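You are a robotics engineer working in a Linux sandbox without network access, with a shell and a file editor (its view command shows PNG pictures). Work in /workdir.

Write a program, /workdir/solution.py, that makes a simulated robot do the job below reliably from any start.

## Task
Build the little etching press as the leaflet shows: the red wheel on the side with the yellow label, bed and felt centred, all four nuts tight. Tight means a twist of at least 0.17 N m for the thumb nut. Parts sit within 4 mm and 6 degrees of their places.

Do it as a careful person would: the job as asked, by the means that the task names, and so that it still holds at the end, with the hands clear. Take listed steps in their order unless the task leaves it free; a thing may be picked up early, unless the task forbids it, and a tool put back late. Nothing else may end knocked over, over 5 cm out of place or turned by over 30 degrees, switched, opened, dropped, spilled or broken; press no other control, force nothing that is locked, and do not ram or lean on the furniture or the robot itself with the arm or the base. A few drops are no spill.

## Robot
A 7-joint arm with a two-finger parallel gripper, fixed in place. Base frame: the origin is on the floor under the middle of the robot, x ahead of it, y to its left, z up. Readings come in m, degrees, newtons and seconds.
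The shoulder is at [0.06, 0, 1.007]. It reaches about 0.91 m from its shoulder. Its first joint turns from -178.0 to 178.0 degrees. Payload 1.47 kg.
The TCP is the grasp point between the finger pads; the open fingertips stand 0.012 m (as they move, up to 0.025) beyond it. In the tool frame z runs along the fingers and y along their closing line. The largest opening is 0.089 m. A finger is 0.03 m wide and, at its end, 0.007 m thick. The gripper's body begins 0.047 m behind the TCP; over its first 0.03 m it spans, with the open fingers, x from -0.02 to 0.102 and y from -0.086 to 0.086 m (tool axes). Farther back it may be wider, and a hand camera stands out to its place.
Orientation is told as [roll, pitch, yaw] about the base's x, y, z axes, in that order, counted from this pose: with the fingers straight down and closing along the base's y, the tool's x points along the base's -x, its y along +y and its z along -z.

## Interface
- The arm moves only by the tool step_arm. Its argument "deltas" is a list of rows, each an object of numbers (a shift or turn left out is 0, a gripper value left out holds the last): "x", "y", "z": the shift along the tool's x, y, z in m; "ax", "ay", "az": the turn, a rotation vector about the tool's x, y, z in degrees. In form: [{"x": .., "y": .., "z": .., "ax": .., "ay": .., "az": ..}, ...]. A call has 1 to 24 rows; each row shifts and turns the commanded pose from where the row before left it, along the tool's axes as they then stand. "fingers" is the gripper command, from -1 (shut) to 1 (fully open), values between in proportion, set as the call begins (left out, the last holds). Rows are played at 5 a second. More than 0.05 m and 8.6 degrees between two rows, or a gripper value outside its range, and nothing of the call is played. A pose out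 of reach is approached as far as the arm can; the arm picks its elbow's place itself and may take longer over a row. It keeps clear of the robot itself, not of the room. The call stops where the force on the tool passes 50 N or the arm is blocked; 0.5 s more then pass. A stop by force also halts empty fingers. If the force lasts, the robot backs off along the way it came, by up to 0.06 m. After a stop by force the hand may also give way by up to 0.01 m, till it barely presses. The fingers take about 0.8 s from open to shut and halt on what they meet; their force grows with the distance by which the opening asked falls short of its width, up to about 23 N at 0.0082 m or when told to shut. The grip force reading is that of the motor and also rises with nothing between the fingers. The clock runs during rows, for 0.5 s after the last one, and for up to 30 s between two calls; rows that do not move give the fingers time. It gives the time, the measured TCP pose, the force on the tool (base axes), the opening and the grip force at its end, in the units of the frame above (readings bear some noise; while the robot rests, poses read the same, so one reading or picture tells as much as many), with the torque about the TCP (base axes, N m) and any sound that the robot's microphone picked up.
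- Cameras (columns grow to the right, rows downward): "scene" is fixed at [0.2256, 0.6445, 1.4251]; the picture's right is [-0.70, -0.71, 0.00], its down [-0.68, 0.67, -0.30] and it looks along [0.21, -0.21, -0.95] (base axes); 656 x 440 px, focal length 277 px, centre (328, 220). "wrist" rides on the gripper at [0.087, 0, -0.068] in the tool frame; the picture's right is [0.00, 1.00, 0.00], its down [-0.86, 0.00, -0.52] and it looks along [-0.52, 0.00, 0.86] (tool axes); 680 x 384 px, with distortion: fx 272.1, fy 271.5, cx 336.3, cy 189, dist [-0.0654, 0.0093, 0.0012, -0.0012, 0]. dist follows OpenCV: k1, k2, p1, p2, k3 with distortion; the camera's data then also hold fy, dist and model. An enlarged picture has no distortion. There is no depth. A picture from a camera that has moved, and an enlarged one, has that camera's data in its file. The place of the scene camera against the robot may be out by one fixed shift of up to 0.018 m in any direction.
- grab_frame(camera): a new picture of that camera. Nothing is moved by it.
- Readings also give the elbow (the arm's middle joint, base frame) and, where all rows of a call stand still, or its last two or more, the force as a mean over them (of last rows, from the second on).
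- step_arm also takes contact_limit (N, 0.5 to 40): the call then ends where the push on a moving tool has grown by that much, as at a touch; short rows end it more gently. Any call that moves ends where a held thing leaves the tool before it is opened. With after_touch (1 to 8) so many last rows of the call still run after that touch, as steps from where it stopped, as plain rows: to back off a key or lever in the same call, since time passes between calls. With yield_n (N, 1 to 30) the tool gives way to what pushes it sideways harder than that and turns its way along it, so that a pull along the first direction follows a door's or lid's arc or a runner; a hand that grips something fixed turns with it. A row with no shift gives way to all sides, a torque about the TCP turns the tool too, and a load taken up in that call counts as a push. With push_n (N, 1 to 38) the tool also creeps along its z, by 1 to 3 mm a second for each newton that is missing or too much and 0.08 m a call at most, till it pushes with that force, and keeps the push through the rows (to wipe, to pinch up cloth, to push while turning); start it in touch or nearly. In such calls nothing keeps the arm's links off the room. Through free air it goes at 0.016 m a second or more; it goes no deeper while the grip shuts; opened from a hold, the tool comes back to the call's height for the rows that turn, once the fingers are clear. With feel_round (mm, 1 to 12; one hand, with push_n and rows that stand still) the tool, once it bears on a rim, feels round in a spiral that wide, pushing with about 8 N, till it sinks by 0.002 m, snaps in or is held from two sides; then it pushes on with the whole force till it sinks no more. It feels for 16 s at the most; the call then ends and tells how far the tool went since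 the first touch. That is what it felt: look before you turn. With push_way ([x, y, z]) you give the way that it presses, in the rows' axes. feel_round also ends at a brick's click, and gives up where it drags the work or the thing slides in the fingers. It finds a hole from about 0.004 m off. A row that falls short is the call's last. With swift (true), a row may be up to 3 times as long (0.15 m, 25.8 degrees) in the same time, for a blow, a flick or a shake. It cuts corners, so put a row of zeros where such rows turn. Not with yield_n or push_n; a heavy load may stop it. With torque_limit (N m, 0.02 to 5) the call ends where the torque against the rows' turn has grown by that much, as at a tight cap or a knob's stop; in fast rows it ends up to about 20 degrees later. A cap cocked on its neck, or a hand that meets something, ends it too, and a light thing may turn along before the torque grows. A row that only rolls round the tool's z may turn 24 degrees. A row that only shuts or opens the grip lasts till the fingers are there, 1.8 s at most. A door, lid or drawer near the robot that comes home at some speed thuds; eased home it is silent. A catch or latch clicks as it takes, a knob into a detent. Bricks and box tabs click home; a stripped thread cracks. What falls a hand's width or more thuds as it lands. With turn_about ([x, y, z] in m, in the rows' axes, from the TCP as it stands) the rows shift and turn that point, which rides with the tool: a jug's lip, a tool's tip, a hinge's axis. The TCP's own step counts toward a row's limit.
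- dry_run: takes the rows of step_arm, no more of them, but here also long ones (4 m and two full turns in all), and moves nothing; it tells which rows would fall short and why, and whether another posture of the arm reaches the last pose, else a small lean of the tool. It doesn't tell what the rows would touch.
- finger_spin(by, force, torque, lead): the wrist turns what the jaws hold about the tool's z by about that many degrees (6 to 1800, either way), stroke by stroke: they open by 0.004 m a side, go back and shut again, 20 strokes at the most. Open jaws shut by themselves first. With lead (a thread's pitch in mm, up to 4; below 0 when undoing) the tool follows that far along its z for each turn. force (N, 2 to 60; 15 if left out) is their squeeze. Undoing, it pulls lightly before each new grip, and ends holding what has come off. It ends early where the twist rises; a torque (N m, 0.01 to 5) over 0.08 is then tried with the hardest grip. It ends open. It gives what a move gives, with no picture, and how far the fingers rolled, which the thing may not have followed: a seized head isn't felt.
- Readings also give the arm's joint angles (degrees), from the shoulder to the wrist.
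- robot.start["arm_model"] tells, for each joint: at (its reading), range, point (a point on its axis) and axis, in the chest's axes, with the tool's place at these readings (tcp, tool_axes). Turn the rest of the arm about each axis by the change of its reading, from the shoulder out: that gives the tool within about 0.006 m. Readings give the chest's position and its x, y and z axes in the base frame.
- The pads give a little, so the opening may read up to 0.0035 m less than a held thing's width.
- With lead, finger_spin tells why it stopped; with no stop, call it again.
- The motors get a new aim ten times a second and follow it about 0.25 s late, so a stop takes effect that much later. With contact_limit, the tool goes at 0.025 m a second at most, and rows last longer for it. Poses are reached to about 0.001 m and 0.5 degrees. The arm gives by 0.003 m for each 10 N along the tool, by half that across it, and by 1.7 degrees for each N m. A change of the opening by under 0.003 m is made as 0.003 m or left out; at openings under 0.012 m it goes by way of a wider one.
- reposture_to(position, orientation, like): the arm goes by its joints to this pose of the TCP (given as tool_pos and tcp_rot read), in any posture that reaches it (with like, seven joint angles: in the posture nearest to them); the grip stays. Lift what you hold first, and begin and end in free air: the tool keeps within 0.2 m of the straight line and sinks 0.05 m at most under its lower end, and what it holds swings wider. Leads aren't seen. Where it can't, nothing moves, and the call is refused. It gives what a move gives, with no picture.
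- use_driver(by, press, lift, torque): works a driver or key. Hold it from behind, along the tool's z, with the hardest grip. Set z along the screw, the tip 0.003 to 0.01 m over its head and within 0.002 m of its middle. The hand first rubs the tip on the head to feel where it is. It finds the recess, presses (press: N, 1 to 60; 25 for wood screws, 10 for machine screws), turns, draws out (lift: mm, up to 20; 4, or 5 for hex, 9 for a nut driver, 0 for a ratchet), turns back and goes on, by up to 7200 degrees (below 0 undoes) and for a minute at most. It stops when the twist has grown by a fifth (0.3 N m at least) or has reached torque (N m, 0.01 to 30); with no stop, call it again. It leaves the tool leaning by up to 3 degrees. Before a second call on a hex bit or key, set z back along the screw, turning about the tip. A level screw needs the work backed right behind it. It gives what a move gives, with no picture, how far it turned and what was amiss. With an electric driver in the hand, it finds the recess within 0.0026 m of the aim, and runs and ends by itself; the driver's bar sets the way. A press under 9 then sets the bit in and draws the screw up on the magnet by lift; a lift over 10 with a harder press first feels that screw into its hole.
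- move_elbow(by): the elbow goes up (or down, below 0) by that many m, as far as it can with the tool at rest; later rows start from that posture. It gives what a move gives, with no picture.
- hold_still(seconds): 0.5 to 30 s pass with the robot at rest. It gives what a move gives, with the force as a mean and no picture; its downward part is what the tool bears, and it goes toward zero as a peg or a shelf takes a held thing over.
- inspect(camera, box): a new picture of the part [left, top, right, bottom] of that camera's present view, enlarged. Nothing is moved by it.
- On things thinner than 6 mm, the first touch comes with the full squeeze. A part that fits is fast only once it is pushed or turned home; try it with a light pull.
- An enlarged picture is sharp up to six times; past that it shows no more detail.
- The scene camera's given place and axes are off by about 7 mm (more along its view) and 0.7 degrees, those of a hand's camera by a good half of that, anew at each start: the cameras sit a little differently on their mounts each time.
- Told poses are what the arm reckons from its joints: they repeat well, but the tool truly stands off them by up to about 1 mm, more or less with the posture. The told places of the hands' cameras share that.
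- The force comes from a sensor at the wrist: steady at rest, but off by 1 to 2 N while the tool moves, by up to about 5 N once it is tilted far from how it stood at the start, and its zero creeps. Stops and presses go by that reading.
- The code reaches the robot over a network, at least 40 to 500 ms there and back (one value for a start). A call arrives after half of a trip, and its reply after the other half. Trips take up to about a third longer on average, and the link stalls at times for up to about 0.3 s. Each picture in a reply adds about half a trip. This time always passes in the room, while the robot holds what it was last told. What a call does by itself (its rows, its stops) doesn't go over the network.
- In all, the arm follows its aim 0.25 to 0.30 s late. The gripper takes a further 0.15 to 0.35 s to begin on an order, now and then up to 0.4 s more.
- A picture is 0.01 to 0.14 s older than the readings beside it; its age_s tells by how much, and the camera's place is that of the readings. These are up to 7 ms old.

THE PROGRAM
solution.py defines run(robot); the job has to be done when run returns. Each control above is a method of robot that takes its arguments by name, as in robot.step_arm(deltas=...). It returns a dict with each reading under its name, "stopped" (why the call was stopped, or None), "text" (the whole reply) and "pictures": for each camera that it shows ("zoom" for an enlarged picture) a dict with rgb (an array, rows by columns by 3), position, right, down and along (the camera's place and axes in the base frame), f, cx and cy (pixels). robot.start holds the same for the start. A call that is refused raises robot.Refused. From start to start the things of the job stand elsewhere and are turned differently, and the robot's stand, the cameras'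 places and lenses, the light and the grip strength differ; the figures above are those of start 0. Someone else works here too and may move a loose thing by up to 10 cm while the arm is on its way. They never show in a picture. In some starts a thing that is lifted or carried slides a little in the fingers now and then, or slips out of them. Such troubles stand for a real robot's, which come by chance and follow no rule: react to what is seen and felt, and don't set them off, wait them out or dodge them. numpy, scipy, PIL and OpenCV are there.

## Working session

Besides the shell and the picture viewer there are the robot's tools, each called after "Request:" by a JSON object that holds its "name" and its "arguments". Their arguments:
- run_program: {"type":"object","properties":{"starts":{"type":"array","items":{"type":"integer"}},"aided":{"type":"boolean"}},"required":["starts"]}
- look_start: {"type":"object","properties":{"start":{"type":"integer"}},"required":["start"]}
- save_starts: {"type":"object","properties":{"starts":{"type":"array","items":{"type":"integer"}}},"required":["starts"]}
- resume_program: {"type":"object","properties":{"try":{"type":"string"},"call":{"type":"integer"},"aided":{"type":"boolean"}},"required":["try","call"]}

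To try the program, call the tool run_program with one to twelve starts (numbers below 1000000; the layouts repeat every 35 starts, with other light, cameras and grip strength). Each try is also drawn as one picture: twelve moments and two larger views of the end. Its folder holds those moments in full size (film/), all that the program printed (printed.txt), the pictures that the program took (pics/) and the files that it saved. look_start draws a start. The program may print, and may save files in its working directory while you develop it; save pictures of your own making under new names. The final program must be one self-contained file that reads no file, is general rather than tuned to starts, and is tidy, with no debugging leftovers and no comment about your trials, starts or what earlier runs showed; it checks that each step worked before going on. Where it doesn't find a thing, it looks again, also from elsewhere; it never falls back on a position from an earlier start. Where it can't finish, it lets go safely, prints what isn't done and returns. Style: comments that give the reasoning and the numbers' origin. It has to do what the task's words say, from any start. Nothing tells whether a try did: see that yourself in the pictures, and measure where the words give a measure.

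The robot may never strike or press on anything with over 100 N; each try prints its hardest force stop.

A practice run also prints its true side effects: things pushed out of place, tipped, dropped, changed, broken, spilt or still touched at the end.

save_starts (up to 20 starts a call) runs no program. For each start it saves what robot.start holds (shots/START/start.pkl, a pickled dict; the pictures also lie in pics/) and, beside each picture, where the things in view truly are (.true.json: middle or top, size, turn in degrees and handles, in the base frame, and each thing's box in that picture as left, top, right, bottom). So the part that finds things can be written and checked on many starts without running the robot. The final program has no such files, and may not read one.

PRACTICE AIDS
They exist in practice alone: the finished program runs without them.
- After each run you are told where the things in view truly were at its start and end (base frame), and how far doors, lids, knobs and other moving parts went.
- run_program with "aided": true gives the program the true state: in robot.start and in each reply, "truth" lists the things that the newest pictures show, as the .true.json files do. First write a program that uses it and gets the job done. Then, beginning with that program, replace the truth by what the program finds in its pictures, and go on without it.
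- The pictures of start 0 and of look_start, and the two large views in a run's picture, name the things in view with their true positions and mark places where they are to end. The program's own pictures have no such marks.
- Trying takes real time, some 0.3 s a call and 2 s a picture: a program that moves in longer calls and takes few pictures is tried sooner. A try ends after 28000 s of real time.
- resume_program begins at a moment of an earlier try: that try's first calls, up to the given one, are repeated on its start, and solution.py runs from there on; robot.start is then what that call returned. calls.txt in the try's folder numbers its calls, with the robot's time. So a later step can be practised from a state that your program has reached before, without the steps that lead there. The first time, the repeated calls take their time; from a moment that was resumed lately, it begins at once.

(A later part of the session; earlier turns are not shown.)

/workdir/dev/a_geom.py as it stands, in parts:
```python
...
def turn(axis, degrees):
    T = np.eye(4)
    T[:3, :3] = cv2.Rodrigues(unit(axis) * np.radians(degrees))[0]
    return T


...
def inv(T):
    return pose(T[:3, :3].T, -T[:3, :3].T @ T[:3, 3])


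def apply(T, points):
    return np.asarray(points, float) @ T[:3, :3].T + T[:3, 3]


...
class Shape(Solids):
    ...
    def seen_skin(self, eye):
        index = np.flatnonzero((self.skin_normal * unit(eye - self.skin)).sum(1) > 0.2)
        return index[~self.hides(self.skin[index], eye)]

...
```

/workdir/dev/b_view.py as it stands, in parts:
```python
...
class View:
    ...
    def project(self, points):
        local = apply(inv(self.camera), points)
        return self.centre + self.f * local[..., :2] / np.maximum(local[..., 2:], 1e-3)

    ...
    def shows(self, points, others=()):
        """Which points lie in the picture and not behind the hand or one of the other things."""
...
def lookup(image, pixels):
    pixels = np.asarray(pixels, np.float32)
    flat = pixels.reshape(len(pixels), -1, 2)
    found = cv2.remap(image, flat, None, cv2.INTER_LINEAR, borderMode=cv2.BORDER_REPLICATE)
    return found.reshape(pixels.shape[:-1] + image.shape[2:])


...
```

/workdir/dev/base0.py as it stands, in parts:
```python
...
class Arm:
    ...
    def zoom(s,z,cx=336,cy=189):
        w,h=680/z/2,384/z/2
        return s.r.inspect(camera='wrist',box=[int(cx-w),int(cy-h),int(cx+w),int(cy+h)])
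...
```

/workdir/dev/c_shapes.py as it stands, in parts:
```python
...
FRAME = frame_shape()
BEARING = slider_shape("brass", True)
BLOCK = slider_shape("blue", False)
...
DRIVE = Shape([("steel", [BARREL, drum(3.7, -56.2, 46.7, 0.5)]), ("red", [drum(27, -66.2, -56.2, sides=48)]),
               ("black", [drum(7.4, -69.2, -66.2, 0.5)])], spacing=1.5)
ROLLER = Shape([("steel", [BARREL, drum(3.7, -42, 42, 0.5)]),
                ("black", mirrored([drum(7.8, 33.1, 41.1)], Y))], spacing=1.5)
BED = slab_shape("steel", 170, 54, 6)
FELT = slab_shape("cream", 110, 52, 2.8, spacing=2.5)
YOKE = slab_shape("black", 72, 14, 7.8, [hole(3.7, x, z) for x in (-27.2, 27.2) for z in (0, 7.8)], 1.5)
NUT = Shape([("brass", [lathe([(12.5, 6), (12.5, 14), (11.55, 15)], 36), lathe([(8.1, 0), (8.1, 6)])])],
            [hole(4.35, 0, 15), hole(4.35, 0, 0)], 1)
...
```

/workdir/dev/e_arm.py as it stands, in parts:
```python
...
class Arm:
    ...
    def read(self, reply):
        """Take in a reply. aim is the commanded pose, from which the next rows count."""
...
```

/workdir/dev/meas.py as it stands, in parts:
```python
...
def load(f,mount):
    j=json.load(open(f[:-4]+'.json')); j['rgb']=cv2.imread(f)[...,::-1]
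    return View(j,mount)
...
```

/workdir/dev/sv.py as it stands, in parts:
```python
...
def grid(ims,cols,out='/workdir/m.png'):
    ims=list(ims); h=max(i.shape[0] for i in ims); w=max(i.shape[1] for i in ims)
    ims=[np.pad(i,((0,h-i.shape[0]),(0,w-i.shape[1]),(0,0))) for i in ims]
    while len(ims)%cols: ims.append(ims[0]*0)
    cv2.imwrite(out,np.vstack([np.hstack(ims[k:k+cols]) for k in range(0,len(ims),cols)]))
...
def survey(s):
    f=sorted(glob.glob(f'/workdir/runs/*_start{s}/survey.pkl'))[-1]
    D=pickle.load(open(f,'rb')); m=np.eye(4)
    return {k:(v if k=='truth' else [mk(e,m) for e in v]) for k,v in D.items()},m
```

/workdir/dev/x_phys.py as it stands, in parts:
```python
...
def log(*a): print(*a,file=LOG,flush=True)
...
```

View /workdir/m.png

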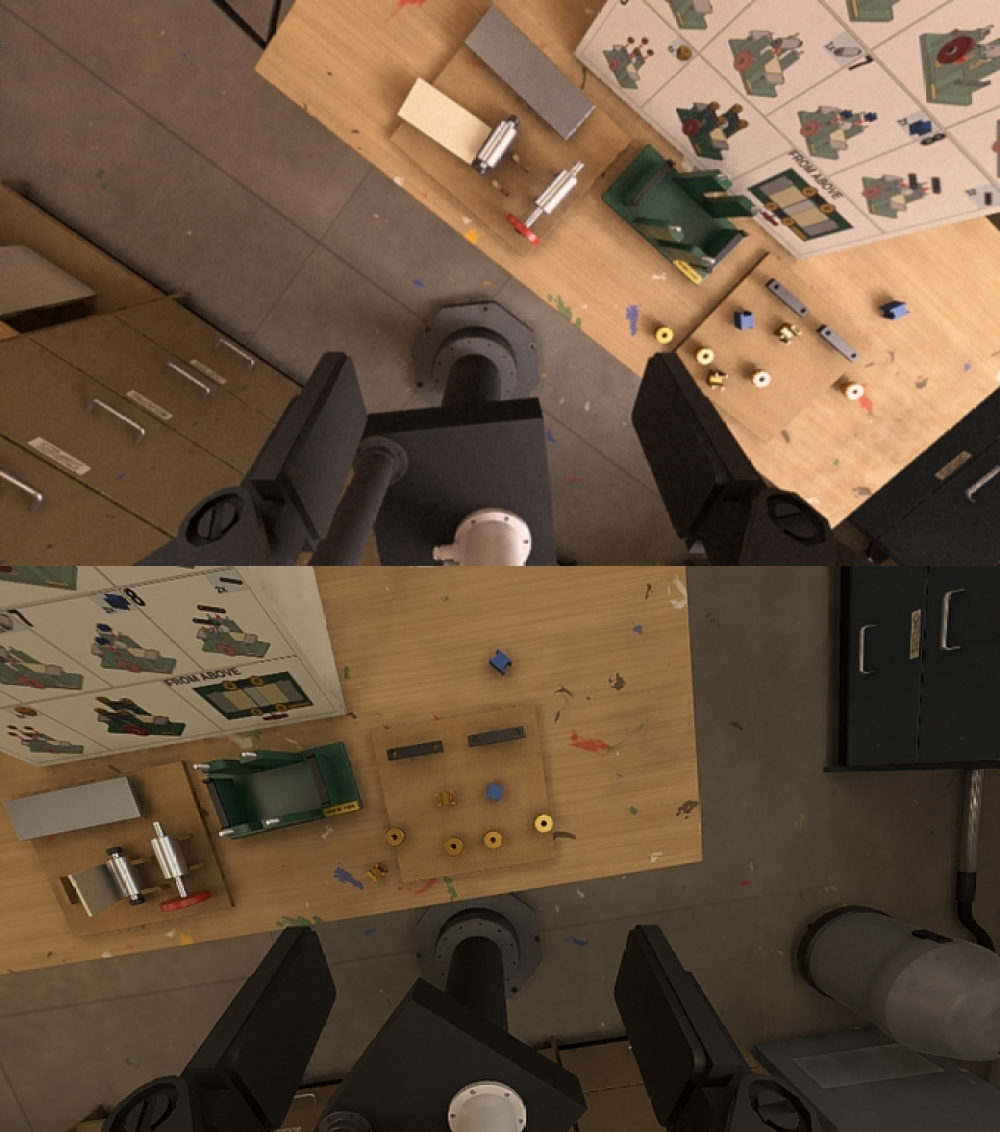

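```bash
cd /workdir && tail -60 runs/008_start1/solution.py; python3 tab.py 2>/dev/null | head -60; cat tab.py
```

```text
        low, high = pixels.min(0), pixels.max(0)
        zoom = np.min(self.lens[2] / (room * (high - low) + 1))
        return self.picture((low + high) / 2, np.clip(zoom, 1, 6))

    def panorama(self):
        """One sharp picture of all that lies beyond the open fingertips, from six enlarged ones."""
        f, centre, size = 780.0, np.array([1000.0, 550.0]), (2000, 760)
        canvas = np.zeros((size[1], size[0], 3), np.uint8)
        for spot in itertools.product((0.17, 0.83, 0.5), (0.17, 0.505)):
            tile = self.picture(self.lens[2] * spot, 2.9)
            ratio = f / tile.f
            cv2.warpAffine(tile.rgb, np.c_[ratio * np.eye(2), centre - ratio * tile.centre], size, canvas,
                           cv2.INTER_LINEAR, cv2.BORDER_TRANSPARENT)
        return tile.redrawn(canvas, f, centre)

    def viewpoint(self, target, distance, side, slant, lean=20):
        """The tool pose from which the camera sees target at that distance.

        side is the direction, seen from the target, in which the camera lies and
        slant the angle of the line of sight from the vertical. lean is the angle
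        between that line and the fingers, 31 for the middle of the picture; less
        keeps the target farther from the fingertips.
        """
        R = (turn(Z, side) @ turn(Y, 180 + slant - lean) @ turn(Z, 180))[:3, :3]
        eye = target + distance * (turn(Z, side) @ turn(Y, slant))[:3, 2]
        return pose(R, eye - R @ self.camera[:3, 3])
import pickle,time
def swing(arm,goal,**kw):
    q0,q1=arm.solve(arm.tool),arm.solve(goal)
    n=int(max(np.abs(q1-q0).max()/8,gap(arm.tool,goal)[0]/40))+1
    P=[pose(arm.forward(np.radians(q0+(q1-q0)*k/n))[0][:3,:3],arm.tool[:3,3]+(goal[:3,3]-arm.tool[:3,3])*k/n) for k in range(1,n)]+[goal]
    arm.play(P,stride=48,settle=2,**kw)
def run(robot):
    arm=Arm(robot); D={'truth':robot.start['truth']}
    def keep(v): return dict(rgb=cv2.imencode('.png',v.rgb)[1],told=v.told,f=v.f,centre=v.centre,tool=v.tool,opening=arm.opening)
    f=1000*np.array([t for t in robot.start['truth'] if t['name']=='press frame'][0]['centre']); f[2]=740
    out=[t for t in robot.start['truth'] if t['name']=='yoke bar'][0]['yaw']+90
    az=heading(arm.tool[:3,3]-arm.shoulder)
    arm.play([shift(z=1100-arm.tool[2,3])@arm.tool])
    swing(arm,arm.viewpoint(apply(turn(Z,az),[540,0,740])+(60,0,0),500,az,0))
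    D['over']=[keep(arm.picture(arm.lens[1],1))]
    az=heading(f-arm.shoulder)
    swing(arm,arm.viewpoint(f+apply(turn(Z,az),[60,0,0]),520,az,0,28))
    D['over'].append(keep(arm.picture(arm.lens[1],1)))
    D['pano']=[]
    for d in (-260,-30,200):
        p=f+apply(turn(Z,out),[-20,d,0])
        swing(arm,arm.viewpoint(p,420,out,0))
        D['pano'].append(keep(arm.panorama()))
    D['cal']=[]
    for side,slant,d in ((az+100,35,330),(az,25,230),(az-100,35,330),(az-150,40,260)):
        g=arm.viewpoint(f+(0,0,50),d,side,slant,25)
        if arm.solve(g) is None: continue
        swing(arm,g)
        D['cal'].append(keep(arm.picture_of(f+box((-80,80),(-80,80),(0,90)),1)))
    swing(arm,arm.viewpoint(f+apply(turn(Z,out),[0,-330,0]),250,out-90,0,31))
    D['fingers']=[keep(arm.picture((340,300),1.9))]
    arm.play([arm.tool],settle=4,fingers=-.3); arm.pause()
    D['fingers'].append(keep(arm.picture((340,290),3)))
    pickle.dump(D,open('survey.pkl','wb'))
-- 0 tool [0.0947, 0.4343, 1.06] [0.0, 0.0, 0.0] shz 1.0072 bed [0.217, 0.74, 0.76] -45.0 cam [0.23 0.64 1.43] 277.4 robot [ 0.41 -0.63] 16
    prfr 267,-59,55 y178 t0 | drro 118,-95,38 y0 t1 | fepa -33,-89,18 y-17 t0 | toro 38,-141,21 y14 t7 | brbe 390,-47,8 y9 t0 | prbl 449,-69,16 y-23 t0 | yoba 467,0,21 y0 t0 | brbe 494,-66,16 y0 t0 | prbl 673,-92,8 y-118 t0 | yoba 573,0,21 y0 t0 | thnu 439,-132,15 y0 t0 | thnu 503,-150,15 y142 t0 | thnu 557,-137,15 y41 t0 | thnu 626,-104,15 y124 t0 | robo 30,-69,16 y0 t0
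-- 1 tool [0.1126, 0.4652, 1.062] [0.0, 0.0, -0.1] shz 1.007 bed [0.183, 0.696, 0.76] -48.0 cam [0.39 0.49 1.43] 287.1 robot [ 0.43 -0.56] 16
    prfr 265,4,55 y2 t0 | drro 119,-95,38 y0 t1 | fepa -44,-111,18 y8 t0 | toro 25,-89,21 y6 t52 | brbe 482,-116,16 y-57 t0 | prbl 442,-31,16 y-39 t0 | yoba 459,30,21 y3 t0 | brbe 503,-2,16 y90 t0 | prbl 597,124,8 y69 t0 | yoba 565,35,21 y3 t0 | thnu 438,-104,15 y3 t0 | thnu 376,-120,7 y-103 t0 | thnu 525,-73,15 y34 t0 | thnu 651,7,7 y125 t0 | robo 31,-69,16 y0 t0
-- 2 tool [0.3675, 0.1335, 1.0609] [-0.1, 0.0, 0.0] shz 1.0069 bed [0.147, 0.599, 0.76] -45.0 cam [0.22 0.49 1.43] 249.4 robot [ 0.36 -0.49] 16
    prfr 249,-88,55 y69 t0 | drro 117,-96,38 y0 t1 | fepa -30,-105,18 y0 t0 | toro 59,-147,26 y175 t15 | brbe 442,-67,16 y0 t0 | prbl 546,-68,16 y0 t0 | yoba 467,0,21 y0 t0 | brbe 494,-68,16 y0 t0 | prbl 587,-34,16 y96 t0 | yoba 573,0,21 y0 t0 | thnu 386,-156,7 y-141 t0 | thnu 391,-108,7 y177 t0 | thnu 515,-138,15 y-121 t0 | thnu 675,19,7 y88 t0 | fibo 520,-70,8 y0 t0
-- 3 tool [0.3274, 0.3233, 1.0331] [0.0, 0.0, 0.1] shz 1.007 bed [0.182, 0.634, 0.76] -45.0 cam [0.23 0.64 1.27] 222.4 robot [ 0.36 -0.53] 16
    prfr 282,-15,55 y-5 t0 | drro 194,-136,22 y-108 t15 | fepa -30,-96,18 y-13 t0 | toro 11,-66,25 y-112 t12 | brbe 436,-49,16 y102 t0 | prbl 545,-67,16 y0 t0 | yoba 467,0,21 y0 t0 | brbe 503,-81,16 y133 t0 | prbl 639,-27,12 y-179 t25 | yoba 573,0,21 y0 t0 | thnu 377,-118,7 y-86 t0 | thnu 493,-132,15 y0 t0 | thnu 547,-132,15 y0 t0 | thnu 602,-76,15 y-36 t0 | prle 264,160,133 y1 t0
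-- 4 tool [0.3861, 0.0655, 1.0866] [0.0, 0.0, -0.1] shz 1.0071 bed [0.146, 0.643, 0.76] -44.0 cam [0.06 0.64 1.43] 263.5 robot [ 0.38 -0.52] 16
    prfr 267,-12,55 y-7 t0 | drro 118,-98,38 y0 t1 | fepa -30,-106,18 y0 t0 | toro 62,-106,30 y0 t0 | brbe 514,-111,16 y-21 t0 | prbl 550,54,13 y67 t23 | yoba 449,11,21 y-1 t0 | brbe 511,-64,16 y-21 t0 | prbl 603,-79,16 y80 t0 | yoba 555,9,21 y-1 t0 | thnu 419,-120,15 y-1 t0 | thnu 364,-144,7 y-114 t0 | thnu 474,-124,15 y-91 t0 | thnu 662,-41,7 y19 t0 | fibo 501,-60,8 y-1 t0
-- 5 tool [0.475, 0.2429, 1.0049] [0.0, 0.1, 0.0] shz 1.007 bed [0.146, 0.674, 0.76] -43.0 cam [0.07 0.65 1.43] 219.8 robot [ 0.4  -0.55] 16
    prfr 273,-41,55 y-6 t0 | drro 118,-97,38 y0 t1 | fepa -31,-105,18 y0 t0 | toro 24,-150,21 y111 t0 | brbe 431,-78,16 y-171 t0 | prbl 562,-83,16 y-174 t0 | yoba 471,-19,21 y-2 t0 | brbe 481,-71,16 y139 t0 | prbl 644,-10,13 y157 t21 | yoba 577,-23,21 y-2 t0 | thnu 422,-133,15 y32 t0 | thnu 510,-169,15 y-66 t0 | thnu 559,-128,15 y-179 t0 | thnu 697,-158,7 y-86 t0 | fibo 521,-91,8 y-2 t0
-- 6 tool [0.4672, -0.0086, 1.0697] [0.0, 0.0, 0.0] shz 1.0069 bed [0.182, 0.617, 0.76] -48.0 cam [0.06 0.49 1.27] 219.8 robot [ 0.38 -0.5 ] 16
    prfr 266,15,55 y3 t0 | drro 118,-96,38 y0 t1 | fepa -30,-105,18 y0 t0 | toro 62,-104,30 y0 t0 | brbe 369,-116,8 y-118 t0 | prbl 527,4,16 y-104 t0 | yoba 453,36,21 y3 t0 | brbe 484,-30,16 y3 t0 | prbl 661,-57,8 y-104 t0 | yoba 559,41,21 y3 t0 | thnu 539,-77,15 y8 t0 | thnu 493,-77,15 y132 t0 | thnu 381,-35,12 y89 t90 | thnu 688,1,7 y175 t0 | fibo 510,-31,8 y3 t0
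-- 7 tool [0.2616, 0.4543, 1.0534] [0.0, 0.0, -0.1] shz 1.0072 bed [0.142, 0.67, 0.76] -44.0 cam [ 0.41 -0.63  1.44] 327.3 robot [ 0.41 -0.54] 16
    prfr 290,-11,55 y1 t0 | drro 165,-165,19 y173 t12 | fepa -30,-106,18 y0 t0 | toro 62,-106,30 y0 t0 | brbe 564,-116,16 y-32 t0 | prbl 571,-50,16 y-176 t0 | yoba 471,-5,21 y-1 t0 | brbe 509,-42,16 y-21 t0 | prbl 686,60,8 y-35 t0 | yoba 577,-7,21 y-1 t0 | thnu 440,-136,15 y-1 t0 | thnu 517,-137,15 y-54 t0 | thnu 380,-95,7 y-30 t0 | thnu 688,-105,7 y2 t0 | prle 243,154,133 y-1 t0
-- 8 tool [0.4092, 0.3435, 1.0256] [0.0, -0.1, 0.0] shz 1.007 bed [0.122, 0.628, 0.76] -48.0 cam [0.39 0.64 1.27] 314.3 robot [ 0.43 -0.47] 16
    prfr 239,-75,55 y-100 t0 | drro 118,-96,38 y0 t1 | fepa -29,-106,18 y0 t0 | toro 63,-105,30 y0 t0 | brbe 373,-136,8 y21 t0 | prbl 523,-40,16 y-87 t0 | yoba 454,20,21 y3 t0 | brbe 564,-4,16 y-1 t0 | prbl 676,-81,8 y95 t0 | yoba 560,26,21 y3 t0 | thnu 433,-113,15 y3 t0 | thnu 383,-56,12 y-84 t90 | thnu 493,-90,15 y-93 t0 | thnu 671,-29,7 y-96 t0 | prle 259,165,133 y3 t0
-- 9 tool [0.4337, 0.2688, 1.0249] [0.0, 0.0, 0.0] shz 1.0069 bed [0.151, 0.737, 0.76] -43.0 cam [0.06 0.51 1.27] 219.8 robot [ 0.44 -0.6 ] 16
    prfr 274,-33,55 y2 t0 | drro 118,-97,38 y0 t1 | fepa 38,-105,58 y176 t120 | toro 34,-101,21 y2 t7 | brbe 366,-166,8 y26 t0 | prbl 552,-89,16 y65 t0 | yoba 461,-17,21 y-2 t0 | brbe 485,-85,16 y-2 t0 | prbl 591,69,8 y130 t0 | yoba 567,-21,21 y-2 t0 | thnu 408,-122,15 y-19 t0 | thnu 483,-150,15 y-2 t0 | thnu 537,-152,15 y-2 t0 | thnu 608,-143,15 y33 t0 | fibo 512,-89,8 y-2 t0
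-- 10 tool [0.391, 0.3637, 1.0813] [0.0, 0.0, 0.0] shz 1.0071 bed [0.52, 0.471, 0.76] -87.0 cam [ 0.24 -0.63  1.44] 336.9 robot [ 0.45 -0.48] 16
    prfr 280,-27,55 y-6 t0 | drro 118,-95,38 y0 t1 | fepa -30,-105,18 y0 t0 | toro 63,-104,30 y0 t0 | brbe 509,-114,16 y-100 t0 | prbl 518,27,8 y17 t90 | yoba 468,-18,21 y-3 t0 | brbe 569,-65,16 y-72 t0 | prbl 683,-44,8 y114 t0 | yoba 574,-23,21 y-3 t0 | thnu 396,-168,11 y52 t51 | thnu 487,-151,15 y-3 t0 | thnu 541,-154,15 y-3 t0 | thnu 687,-128,7 y132 t0 | robo 30,-70,16 y0 t0
-- 11 tool [-0.0003, 0.4085, 1.0552] [0.0, 0.0, 0.0] shz 1.0072 bed [0.11, 0.627, 0.76] -47.0 cam [0.05 0.64 1.27] 241.9 robot [ 0.42 -0.46] 16
    prfr 271,-64,55 y171 t0 | drro 118,-95,38 y0 t1 | fepa -30,-105,18 y0 t0 | toro 62,-105,30 y0 t0 | brbe 417,-57,16 y28 t0 | prbl 543,-42,16 y2 t0 | yoba 462,22,21 y2 t0 | brbe 478,-20,16 y10 t0 | prbl 604,-87,16 y152 t0 | yoba 568,25,21 y2 t0 | thnu 420,-101,15 y65 t0 | thnu 474,-131,15 y-133 t0 | thnu 560,-102,15 y77 t0 | thnu 674,96,7 y112 t0 | robo 30,-70,16 y0 t0
-- 12 tool [0.4439, 0.1687, 1.0428] [0.0, 0.0, 0.0] shz 1.0068 bed [0.139, 0.663, 0.76] -43.0 cam [0.23 0.64 1.27] 219.8 robot [ 0.39 -0.54] 16
    prfr 275,-65,55 y39 t0 | drro 117,-97,38 y0 t1 | fepa -31,-104,18 y0 t0 | toro 61,-105,30 y0 t0 | brbe 441,-59,16 y-30 t0 | prbl 544,-76,16 y-2 t0 | yoba 468,-6,21 y-2 t0 | brbe 492,-74,16 y-2 t0 | prbl 665,20,8 y-164 t0 | yoba 574,-10,21 y-2 t0 | thnu 435,-137,15 y-2 t0 | thnu 493,-156,15 y-9 t0 | thnu 543,-141,15 y-2 t0 | thnu 663,-126,7 y166 t0 | fibo 519,-78,8 y-2 t0
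-- 13 tool [0.1859, 0.4309, 1.0428] [0.0, 0.0, -0.1] shz 1.0067 bed [0.111, 0.705, 0.76] -45.0 cam [0.39 0.64 1.43] 303.5 robot [ 0.46 -0.53] 16
    prfr 293,-16,55 y2 t0 | drro 173,-148,22 y-100 t15 | fepa -27,-102,33 y-4 t22 | toro 35,-153,21 y0 t7 | brbe 421,-87,16 y56 t0 | prbl 505,54,8 y37 t90 | yoba 467,0,21 y0 t0 | brbe 493,-56,16 y129 t0 | prbl 704,-42,8 y23 t0 | yoba 573,0,21 y0 t0 | thnu 377,-155,7 y-97 t0 | thnu 457,-142,15 y72 t0 | thnu 547,-132,15 y0 t0 | thnu 665,-144,7 y-24 t0 | prle 237,151,133 y0 t0
-- 14 tool [0.461, 0.0162, 1.012] [-0.1, -0.1, -0.1] shz 1.0072 bed [0.214, 0.71, 0.76] -45.0 cam [0.4  0.49 1.42] 219.8 robot [ 0.39 -0.61] 16
    prfr 262,-33,55 y92 t0 | drro 119,-95,38 y0 t1 | fepa -29,-105,18 y0 t0 | toro 62,-105,30 y0 t0 | brbe 490,-125,16 y108 t0 | prbl 532,-9,16 y-90 t0 | yoba 448,23,21 y0 t0 | brbe 496,69,11 y4 t32 | prbl 674,49,8 y21 t0 | yoba 554,23,21 y0 t0 | thnu 356,-126,7 y133 t0 | thnu 472,-60,15 y163 t0 | thnu 528,-108,15 y0 t0 | thnu 598,134,7 y-33 t0 | fibo 501,-47,8 y0 t0
-- 15 tool [0.2628, 0.3127, 1.021] [0.1, -0.1, 0.0] shz 1.0072 bed [0.145, 0.673, 0.76] -43.0 cam [0.22 0.64 1.27] 235.6 robot [ 0.4  -0.55] 16
    prfr 285,-74,55 y-17 t0 | drro 118,-95,38 y0 t1 | fepa -29,-105,18 y0 t0 | toro 18,-147,21 y-89 t0 | brbe 443,-83,16 y-2 t0 | prbl 548,-59,16 y-165 t0 | yoba 471,-18,21 y-2 t0 | brbe 494,-86,16 y-2 t0 | prbl 677,-41,8 y104 t0 | yoba 577,-22,21 y-2 t0 | thnu 425,-158,15 y-153 t0 | thnu 491,-150,15 y-2 t0 | thnu 544,-131,15 y-177 t0 | thnu 595,-94,15 y61 t0 | fibo 521,-90,8 y-2 t0
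-- 16 tool [0.2779, 0.4223, 1.0231] [0.0, 0.0, 0.0] shz 1.007 bed [0.217, 0.67, 0.76] -45.0 cam [0.21 0.64 1.43] 249.5 robot [ 0.36 -0.58] 16
    prfr 272,-35,55 y3 t0 | drro 119,-96,38 y0 t1 | fepa -30,-105,18 y0 t0 | toro 62,-105,30 y0 t0 | brbe 442,-67,16 y0 t0 | prbl 492,-69,16 y-116 t0 | yoba 467,-1,21 y0 t0 | brbe 561,39,15 y-36 t34 | prbl 668,-99,8 y-137 t0 | yoba 573,-1,21 y0 t0 | thnu 484,-140,15 y145 t0 | thnu 382,-122,7 y156 t0 | thnu 548,-132,15 y0 t0 | thnu 651,76,7 y3 t0 | robo 30,-70,16 y0 t0
-- 17 tool [0.3926, 0.3305, 1.0609] [0.0, 0.0, 0.0] shz 1.0071 bed [0.323, 0.705, 0.76] -45.0 cam [0.07 0.51 1.27] 219.8 robot [ 0.31 -0.68] 16
    prfr 277,-42,55 y19 t0 | drro 118,-95,38 y0 t1 | fepa -30,-105,18 y0 t0 | toro 62,-105,30 y0 t0 | brbe 416,-52,16 y-23 t0 | prbl 564,-42,16 y-95 t0 | yoba 467,0,21 y0 t0 | brbe 494,-67,16 y0 t0 | prbl 703,-92,8 y-116 t0 | yoba 573,0,21 y0 t0 | thnu 427,-95,15 y-9 t0 | thnu 441,-151,15 y-47 t0 | thnu 561,-135,15 y-62 t0 | thnu 663,-7,7 y83 t0 | fibo 520,-70,8 y0 t0
-- 18 tool [0.2652, 0.4494, 1.0508] [0.0, 0.0, 0.0] shz 1.007 bed [0.112, 0.698, 0.76] -48.0 cam [0.4  0.64 1.42] 285.1 robot [ 0.48 -0.51] 16
    prfr 225,-71,55 y-83 t0 | drro 118,-97,38 y0 t1 | fepa -30,-105,18 y0 t0 | toro 13,-150,21 y100 t0 | brbe 420,-27,16 y-91 t0 | prbl 543,-35,16 y3 t0 | yoba 460,28,21 y3 t0 | brbe 473,-45,16 y-91 t0 | prbl 607,115,8 y164 t0 | yoba 566,34,21 y3 t0 | thnu 439,-92,15 y148 t0 | thnu 493,-102,15 y3 t0 | thnu 548,-99,15 y3 t0 | thnu 697,-55,7 y-167 t0 | prle 266,173,133 y3 t0
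-- 19 tool [0.1944, 0.3629, 1.0632] [0.0, 0.0, 0.0] shz 1.0071 bed [0.141, 0.739, 0.76] -41.0 cam [0.06 0.65 1.43] 289.0 robot [ 0.42 -0.61] 16
    prfr 279,-49,55 y0 t0 | drro 118,-95,38 y0 t1 | fepa -29,-105,18 y0 t0 | toro 19,-150,21 y-97 t0 | brbe 495,-186,16 y146 t0 | prbl 461,-61,16 y-166 t0 | yoba 469,-28,21 y-4 t0 | brbe 491,-97,16 y-4 t0 | prbl 695,-185,8 y-35 t0 | yoba 575,-35,21 y-4 t0 | thnu 417,-126,15 y56 t0 | thnu 476,-141,15 y-77 t0 | thnu 539,-184,15 y106 t0 | thnu 688,-52,7 y107 t0 | fibo 517,-101,8 y-4 t0
import json,pickle,numpy as np,sys
for i in range(20):
    s=pickle.load(open(f'shots/{i}/start.pkl','rb'))
    th={}
    T=[]
    for c in('scene','wrist'):
        for t in json.load(open(f'shots/{i}/pics/000_{c}.true.json'))['things']:
            if not any(t['name']==u['name'] and t['centre']==u['centre'] for u in T): T.append(t)
    b=[t for t in T if t['name']=='yoke bar']
    b=[t for t in T if t['name']=='press bed'][0]
    a=np.radians(b['yaw']); R=np.array([[np.cos(a),np.sin(a)],[-np.sin(a),np.cos(a)]])
    print('--',i,'tool',s['tool_pos'],s['tcp_rot'],'shz',s['chest position'][2],'bed',b['centre'],b['yaw'],'cam',np.round(s['pictures']['scene']['position'],2),s['pictures']['scene']['f'], 'robot',np.round(R@(np.array([.06,0])-b['centre'][:2]),2), len(T))
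    print('   ',' | '.join('%s %d,%d,%d y%d t%d'%(''.join(w[:2] for w in t['name'].split()),*np.round(1000*R@(np.array(t['centre'][:2])-b['centre'][:2])),round(1000*(t['centre'][2]-.74)),(t['yaw']-b['yaw']+180)%360-180,t['tilt']) for t in T if t is not b))
```

```bash
cd /workdir && cat > dev/t3.py <<'EOF'
exec(open('/workdir/dev/sv.py').read())
C=pickle.load(open('dev/cal5.pkl','rb')); P=pickle.load(open('dev/poses.pkl','rb'))
N={'press frame':FRAME,'drive roller':DRIVE,'press bed':BED,'felt pad':FELT,'top roller':ROLLER,'brass bearing':BEARING,'pressure block':BLOCK,'yoke bar':YOKE,'thumb nut':NUT}
np.set_printoptions(suppress=True,precision=2,linewidth=200)
def feat(rgb):
    l=np.log(np.asarray(rgb,float)+4); return np.stack([l.mean(-1),l[...,0]-l[...,1],l[...,1]-l[...,2]],-1)
ALL={}
for s in C:
    D,m=survey(s); m[:]=C[s][1]
    F=P[s][0][1]
    v=D['pano'][1]
    # wood near the frame
    pts=np.array([F[:3,3]+apply(turn(Z,a),[r,0,0]) for a in range(0,360,5) for r in (110,130,150)]); pts=pts[v.shows(pts)]
    w=np.median(feat(lookup(v.rgb,v.project(pts))),0); print('start',s,'wood',w,np.exp(w[0]))
    acc={}
    for n,T in P[s]:
        sh=N[n]
        for v in D['pano']:
            i=sh.seen_skin(apply(inv(T),v.eye)); p=apply(T,sh.skin[i]); ok=v.shows(p); i=i[ok]
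            if len(i)<5: continue
            f=feat(lookup(v.rgb,v.project(p[ok])))-w
            for c in set(sh.skin_colour[i]): acc.setdefault((c,n),[]).append(f[sh.skin_colour[i]==c])
    for k in acc: ALL.setdefault(k,[]).append(np.vstack(acc[k]))
for k in sorted(ALL):
    print(k[0],k[1]); A=np.vstack([a[np.random.randint(len(a),size=2000)] for a in ALL[k]])
    print('   ',*[np.percentile(A[:,j],[5,25,50,75,95]) for j in range(3)])
EOF
python3 dev/t3.py
```

```text
start 0 wood [4.96 0.29 0.4 ] 142.25672303620368
start 1 wood [4.97 0.29 0.36] 143.9889946809177
start 2 wood [4.8  0.35 0.51] 121.95012733897674
start 3 wood [4.71 0.26 0.36] 111.58025703042581
start 4 wood [4.8  0.23 0.38] 121.62277052159551
start 5 wood [4.76 0.26 0.43] 116.57163515362484
start 6 wood [4.7  0.24 0.41] 110.47049163268952
start 7 wood [5.   0.27 0.43] 147.94352340553732
start 8 wood [4.86 0.32 0.45] 128.42787786508822
start 9 wood [4.59 0.3  0.48] 98.45079009274284
start 10 wood [5.02 0.23 0.41] 151.0561073353915
start 13 wood [4.77 0.26 0.44] 118.41246598803133
black drive roller
    [-1.49 -1.27 -1.04 -0.94 -0.51] [-0.05  0.03  0.42  0.68  0.82] [-0.2  -0.12 -0.06  0.13  0.23]
black press frame
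    [-1.59 -1.1  -0.82 -0.61 -0.33] [-0.54 -0.21 -0.16 -0.13 -0.08] [-0.34 -0.31 -0.28 -0.23 -0.06]
black top roller
    [-1.62 -1.2  -0.91 -0.66 -0.09] [-0.19 -0.14 -0.09 -0.    0.07] [-0.36 -0.3  -0.23 -0.1   0.07]
black yoke bar
    [-1.55 -0.84 -0.54 -0.33  0.09] [-0.22 -0.17 -0.14 -0.07  0.05] [-0.38 -0.33 -0.3  -0.2   0.04]
blue pressure block
    [-1.45 -0.97 -0.32 -0.02  0.27] [-0.58 -0.44 -0.36 -0.21 -0.02] [-0.89 -0.79 -0.73 -0.59 -0.3 ]
brass brass bearing
    [-1.61 -1.09 -0.68 -0.21  0.37] [-0.14  0.07  0.17  0.27  0.38] [0.06 0.35 0.56 0.93 1.46]
brass thumb nut
    [-1.4  -0.74 -0.28  0.19  0.49] [-0.22 -0.02  0.1   0.19  0.32] [-0.04  0.27  0.45  0.6   1.13]
cream felt pad
    [0.06 0.34 0.41 0.44 0.52] [-0.22 -0.15 -0.13 -0.12 -0.09] [-0.2  -0.18 -0.17 -0.15 -0.1 ]
green press frame
    [-1.59 -1.09 -0.81 -0.52 -0.19] [-0.88 -0.72 -0.53 -0.36 -0.25] [-0.24 -0.15 -0.1  -0.04  0.06]
red drive roller
    [-1.09 -0.91 -0.72 -0.5  -0.16] [0.37 0.57 0.76 0.92 1.06] [-0.28 -0.16 -0.04  0.05  0.13]
steel drive roller
    [-0.57 -0.27  0.1   0.46  0.72] [-0.27 -0.21 -0.14 -0.06  0.02] [-0.41 -0.34 -0.28 -0.17 -0.03]
steel press bed
    [-0.24 -0.06  0.08  0.21  0.34] [-0.2  -0.18 -0.16 -0.14 -0.08] [-0.33 -0.32 -0.3  -0.27 -0.21]
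steel press frame
    [-0.43 -0.19  0.03  0.31  0.63] [-0.3  -0.22 -0.17 -0.14 -0.09] [-0.39 -0.33 -0.28 -0.24 -0.16]
steel top roller
    [-0.73 -0.37  0.02  0.39  0.68] [-0.27 -0.19 -0.12 -0.05  0.02] [-0.41 -0.33 -0.25 -0.14 -0.01]
yellow press frame
    [-0.88 -0.39 -0.2  -0.05  0.1 ] [-0.11 -0.03 -0.01  0.01  0.05] [0.23 0.48 0.64 0.78 0.98]
```

```bash
cd /workdir && cat > dev/t3.py <<'EOF'
exec(open('/workdir/dev/sv.py').read())
ims=[]
for s,k in ((10,0),(3,2)):
    D,m=survey(s)
    v=D['pano'][k]; ims.append(cv2.resize(v.rgb[:,200:1800,::-1],None,fx=.8,fy=.8,interpolation=cv2.INTER_AREA))
grid(ims,1)
EOF
python3 dev/t3.py; python3 - <<'EOF'
import json
for s in (0,3,7):
    for c in ('scene','wrist'):
        for t in json.load(open(f'/workdir/shots/{s}/pics/000_{c}.true.json'))['things']:
            if t['name'] in('press leaflet','roller board','fittings board','press frame'): print(s,c,t)
EOF
```

```text
0 scene {'name': 'press frame', 'centre': [0.364, 0.51, 0.795], 'size': [0.19, 0.092, 0.109], 'yaw': 133.0, 'tilt': 0, 'foot_top_z': [0.74, 0.849], 'box': [305, 192, 345, 266]}
0 scene {'name': 'roller board', 'centre': [0.189, 0.67, 0.756], 'size': [0.24, 0.21, 0.032], 'yaw': -45.0, 'tilt': 0, 'foot_top_z': [0.74, 0.772], 'box': [280, 273, 378, 388]}
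0 wrist {'name': 'press frame', 'centre': [0.364, 0.51, 0.795], 'size': [0.19, 0.092, 0.109], 'yaw': 133.0, 'tilt': 0, 'foot_top_z': [0.74, 0.849], 'box': [325, 205, 432, 311]}
0 wrist {'name': 'roller board', 'centre': [0.189, 0.67, 0.756], 'size': [0.24, 0.21, 0.032], 'yaw': -45.0, 'tilt': 0, 'foot_top_z': [0.74, 0.772], 'box': [384, 54, 570, 242]}
3 scene {'name': 'press frame', 'centre': [0.371, 0.424, 0.795], 'size': [0.19, 0.092, 0.109], 'yaw': -50.0, 'tilt': 0, 'foot_top_z': [0.74, 0.849], 'box': [338, 193, 390, 268]}
3 scene {'name': 'press leaflet', 'centre': [0.482, 0.56, 0.873], 'size': [0.42, 0.193, 0.265], 'yaw': -44.0, 'tilt': 0, 'foot_top_z': [0.74, 1.005], 'box': [175, 71, 340, 321]}
3 wrist {'name': 'press frame', 'centre': [0.371, 0.424, 0.795], 'size': [0.19, 0.092, 0.109], 'yaw': -50.0, 'tilt': 0, 'foot_top_z': [0.74, 0.849], 'box': [339, 55, 493, 204]}
3 wrist {'name': 'press leaflet', 'centre': [0.482, 0.56, 0.873], 'size': [0.42, 0.193, 0.265], 'yaw': -44.0, 'tilt': 0, 'foot_top_z': [0.74, 1.005], 'box': [352, 43, 685, 402]}
7 scene {'name': 'press frame', 'centre': [0.343, 0.46, 0.795], 'size': [0.19, 0.092, 0.109], 'yaw': -43.0, 'tilt': 0, 'foot_top_z': [0.74, 0.849], 'box': [146, 294, 210, 342]}
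7 scene {'name': 'press leaflet', 'centre': [0.424, 0.612, 0.873], 'size': [0.42, 0.193, 0.265], 'yaw': -45.0, 'tilt': 0, 'foot_top_z': [0.74, 1.005], 'box': [138, 228, 259, 327]}
7 wrist {'name': 'press frame', 'centre': [0.343, 0.46, 0.795], 'size': [0.19, 0.092, 0.109], 'yaw': -43.0, 'tilt': 0, 'foot_top_z': [0.74, 0.849], 'box': [278, 89, 408, 225]}
7 wrist {'name': 'press leaflet', 'centre': [0.424, 0.612, 0.873], 'size': [0.42, 0.193, 0.265], 'yaw': -45.0, 'tilt': 0, 'foot_top_z': [0.74, 1.005], 'box': [304, 60, 686, 402]}
```

View /workdir/m.png

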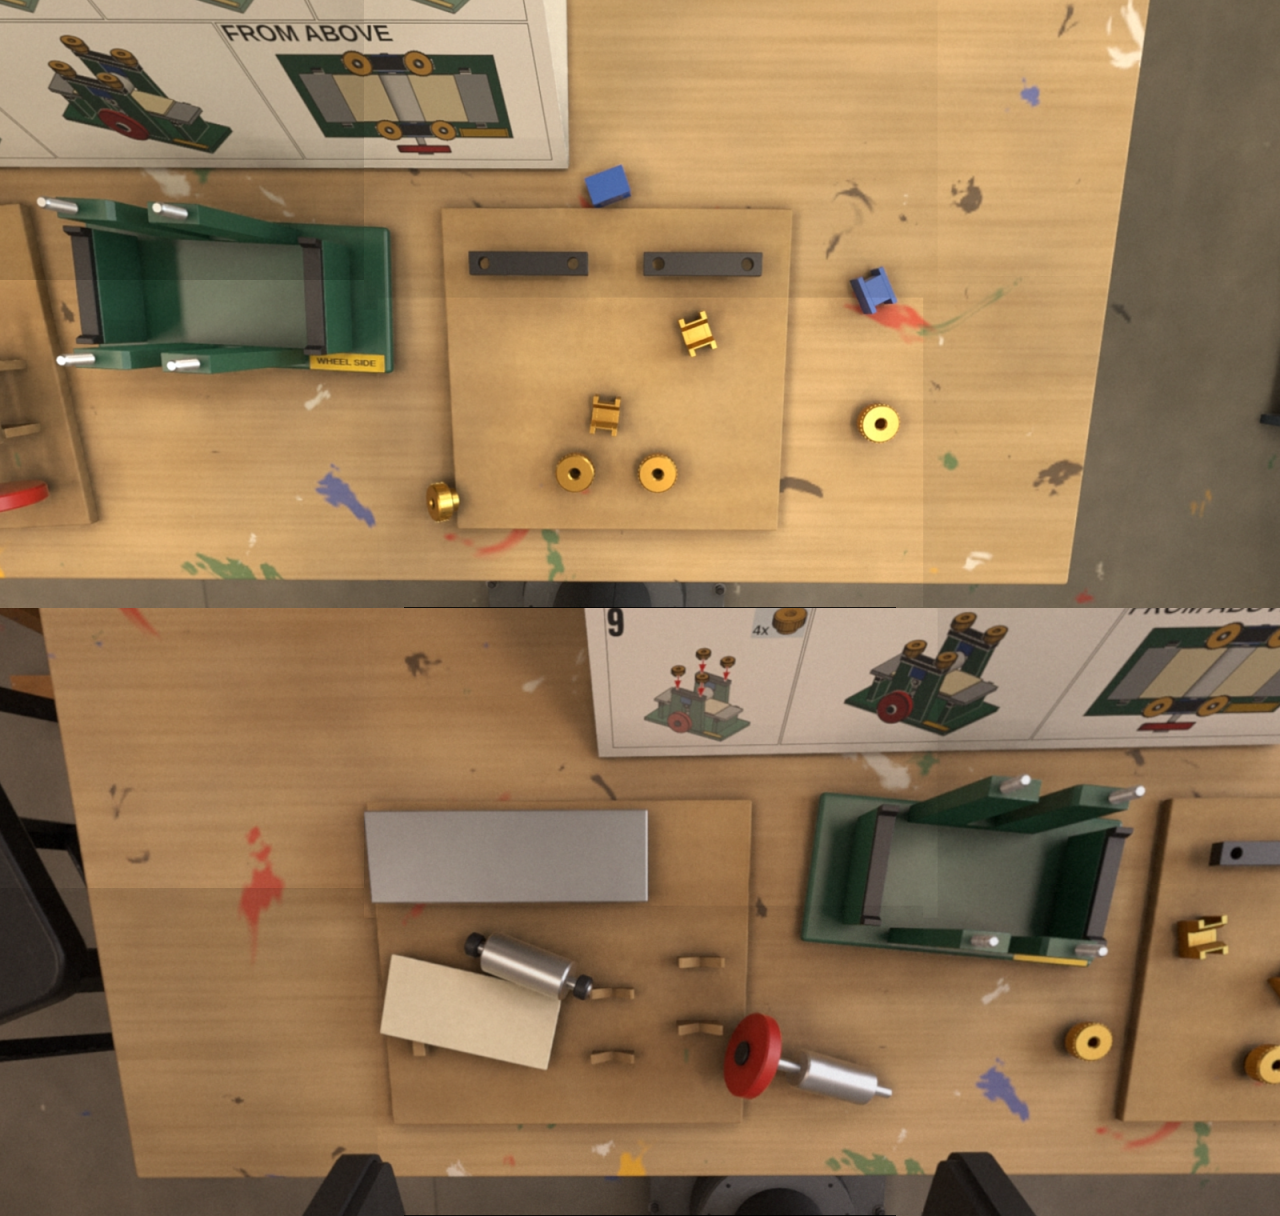

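```bash
cd /workdir && cat > dev/t3.py <<'EOF'
import cv2,glob,numpy as np
np.set_printoptions(suppress=True,precision=2,linewidth=200)
def feat(rgb):
    l=np.log(np.asarray(rgb,float)+4); return np.stack([l.mean(-1),l[...,0]-l[...,1],l[...,1]-l[...,2]],-1)
for d in ('010_start0','008_start9'):
  out=[]
  for f in sorted(glob.glob(f'runs/{d}/pics/*zoom.png')):
    a=feat(cv2.resize(cv2.imread(f)[...,::-1],None,fx=.25,fy=.25,interpolation=cv2.INTER_AREA)).reshape(-1,3)
    w=(abs(a[:,1]-.3)<.1)&(abs(a[:,2]-.44)<.13)
    out.append('%.2f/%.2f/%.2f'%(w.mean(),np.median(a[w,0]) if w.any() else 0,np.median(a[:,0])))
  print(d,' '.join(out))
EOF
python3 dev/t3.py; cat runs/010_start0/printed.txt | head; grep -n "finger_spin" runs/010_start0/calls.txt | head -5; sed -n '/10nut/,/11nut/p' runs/010_start0/log.txt | cut -c1-600
```

```text
010_start0 0.45/5.00/4.88 0.60/5.02/4.89 0.38/4.99/4.88 0.58/5.02/4.90 0.85/4.79/4.75 0.85/4.89/4.86 0.37/4.97/4.50 0.36/5.05/5.00 0.91/5.10/5.09 0.91/5.04/5.03 0.40/4.61/4.31 0.41/5.04/4.51 0.63/4.78/4.73 0.59/4.71/4.62 0.60/4.63/4.39 0.47/4.87/4.39 0.42/4.64/4.61 0.42/4.60/4.56 0.34/4.83/4.78 0.40/4.96/4.87 0.73/4.88/4.88 0.77/4.84/4.85 0.18/5.05/4.92 0.34/5.04/4.95 0.79/4.75/4.70 0.78/4.77/4.73 0.40/4.70/4.51 0.45/4.74/4.53 0.91/5.02/5.01 0.89/4.99/4.98 0.41/4.91/4.79 0.40/4.91/4.93 0.88/5.16/5.15 0.87/5.16/5.15 0.28/4.87/4.82 0.44/5.02/4.88 0.75/5.08/5.08 0.80/5.03/5.02 0.38/4.91/4.71 0.40/4.95/4.95 0.94/5.10/5.10 0.93/5.09/5.09 0.31/4.88/4.78 0.43/4.87/4.74 0.87/5.07/5.07 0.84/4.98/4.98 0.38/4.95/4.79 0.38/5.03/4.99 0.82/4.90/4.87 0.83/4.96/4.93 0.22/4.76/4.64 0.50/4.95/4.76 0.89/5.04/5.03 0.89/5.01/5.00 0.31/4.98/4.67 0.44/5.01/4.68 0.76/5.18/5.19 0.88/5.11/5.10 0.37/5.08/4.71 0.55/4.91/4.88
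008_start9 0.33/4.53/4.19 0.33/4.58/4.36 0.27/4.34/4.42 0.61/4.45/4.37 0.36/4.68/4.20 0.26/4.74/4.25 0.94/4.69/4.69 0.83/4.60/4.56 0.48/4.57/4.66 0.71/4.53/4.44 0.87/4.77/4.77 0.65/4.63/4.57 0.46/4.60/4.58 0.72/4.64/4.60 0.55/4.51/4.39 0.45/4.55/4.41 0.58/4.59/4.54 0.68/4.58/4.53 0.32/4.36/4.62 0.68/4.39/4.35 0.49/4.60/4.56 0.56/4.42/4.34 0.41/4.53/4.46 0.50/4.37/4.29 0.84/4.50/4.46 0.61/4.53/4.25
289:289 546.8 s finger_spin
290:290 608.0 s finger_spin
291:291 677.3 s finger_spin
317:317 782.3 s finger_spin
318:318 843.5 s finger_spin
===== 10nut
strain 0.0 0
pose [435.56 335.87 747.36] [ 1.2   1.01 -0.14] [0. 0. 0.] 0.8147088571442478
down t 465.9 stop None F [ 0.  -0.2 -0.3] M [0.02, 0.0, 0.0] w 37.2 0.1 None
grip t 468.4 stop None F [-0.5 -0.5  2.2] M [0.01, 0.0, 0.0] w 24.8 22.3 None
lifted t 471.2 stop None F [ 0.  -0.2 -0.6] M [0.02, 0.0, 0.0] w 24.8 22.8 None
hover t 479.8 stop None F [ 0.  -0.5 -0.6] M [0.06, 0.01, 0.0] w 24.8 22.3 None
in hand [ 0.81  0.25 -0.32] [1.32 0.46 0.  ] 0.8222057515547673 frame [0.3  0.17 0.03] 0.2448892750539215
mouth t 483.2 stop stopped in row 6: the force on the tool changed by as much as was asked; the commanded pose now lies on the row's line, as far along as the tool got F [-0.2 -0.3  0.3] M [0.03, -0.01, 0.0] w 24.8 22.3 None
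[ 27.59  37.18 106.93]
rest t 484.3 stop None F [-0.2 -0.2  0. ] M [0.03, 0.0, 0.0] w 24.8 22.8 None
[ 27.59  37.18 106.93]
t: 546.8
tool_pos: [0.3193, 0.5047, 0.8752]
tcp_rot: [1.4, 0.6, 62.6]
force: [0.0, -0.1, -0.1]
mean force: [0.0, -0.15, -0.12]
moment: [0.02, 0.02, -0.01]
grip_width: 0.038
finger_force: 0.0
joint angles: [73.2, 24.6, -12.6, 100.3, 7.9, 56.4, 174.7]
elbow: [0.12, 0.158, 1.252]
chest position: [-0.0, -0.0, 1.0072]
chest axes: [[1.0, 0.0, 0.0], [0.0, 1.0, 0.0], [0.0, 0.0, 1.0]]
fingers rolled: 970.0
strokes: 6
[ 27.57  38.04 104.25] {'mean force': [0.0, -0.15, -0.12], 'fingers rolled': 970.0, 'strokes': 6}
t: 608.0
tool_pos: [0.319, 0.5045, 0.8729]
tcp_rot: [0.9, -0.3, 82.1]
force: [0.0, -0.3, 0.2]
mean force: [0.04, -0.34, 0.16]
moment: [0.03, 0.01, -0.02]
grip_width: 0.038
finger_force: 0.1
joint angles: [64.4, 23.8, -2.2, 101.4, 2.2, 54.8, 159.0]
elbow: [0.1338, 0.149, 1.2542]
chest position: [-0.0, -0.0, 1.0072]
chest axes: [[1.0, 0.0, 0.0], [0.0, 1.0, 0.0], [0.0, 0.0, 1.0]]
fingers rolled: 880.0
strokes: 6
[ 27.35  37.81 101.93] {'mean force': [0.04, -0.34, 0.16], 'fingers rolled': 880.0, 'strokes': 6}
t: 677.3
tool_pos: [0.3167, 0.5057, 0.8723]
tcp_rot: [-0.3, 1.0, -25.8]
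force: [-0.1, -0.4, 0.2]
mean force: [-0.04, -0.37, 0.17]
moment: [0.05, -0.01, -0.01]
grip_width: 0.0376
finger_force: 0.1
joint angles: [64.0, 24.1, -1.5, 101.0, 1.9, 55.2, -92.6]
elbow: [0.135, 0.1501, 1.2529]
chest position: [-0.0, -0.0, 1.0072]
chest axes: [[1.0, 0.0, 0.0], [0.0, 1.0, 0.0], [0.0, 0.0, 1.0]]
fingers rolled: 423.0
strokes: 8
stopped: the twist at the wrist rose to the torque asked for
[ 31.    39.02 101.36] {'mean force': [-0.04, -0.37, 0.17], 'fingers rolled': 423.0, 'strokes': 8}
open t 678.9 stop None F [ 0.  -0.4  0.2] M [0.06, 0.01, -0.02] w 30.8 0.0 None
up t 680.8 stop None F [ 0.1 -0.5  0.2] M [0.07, 0.02, -0.02] w 30.8 0.0 None
===== 11nut
```

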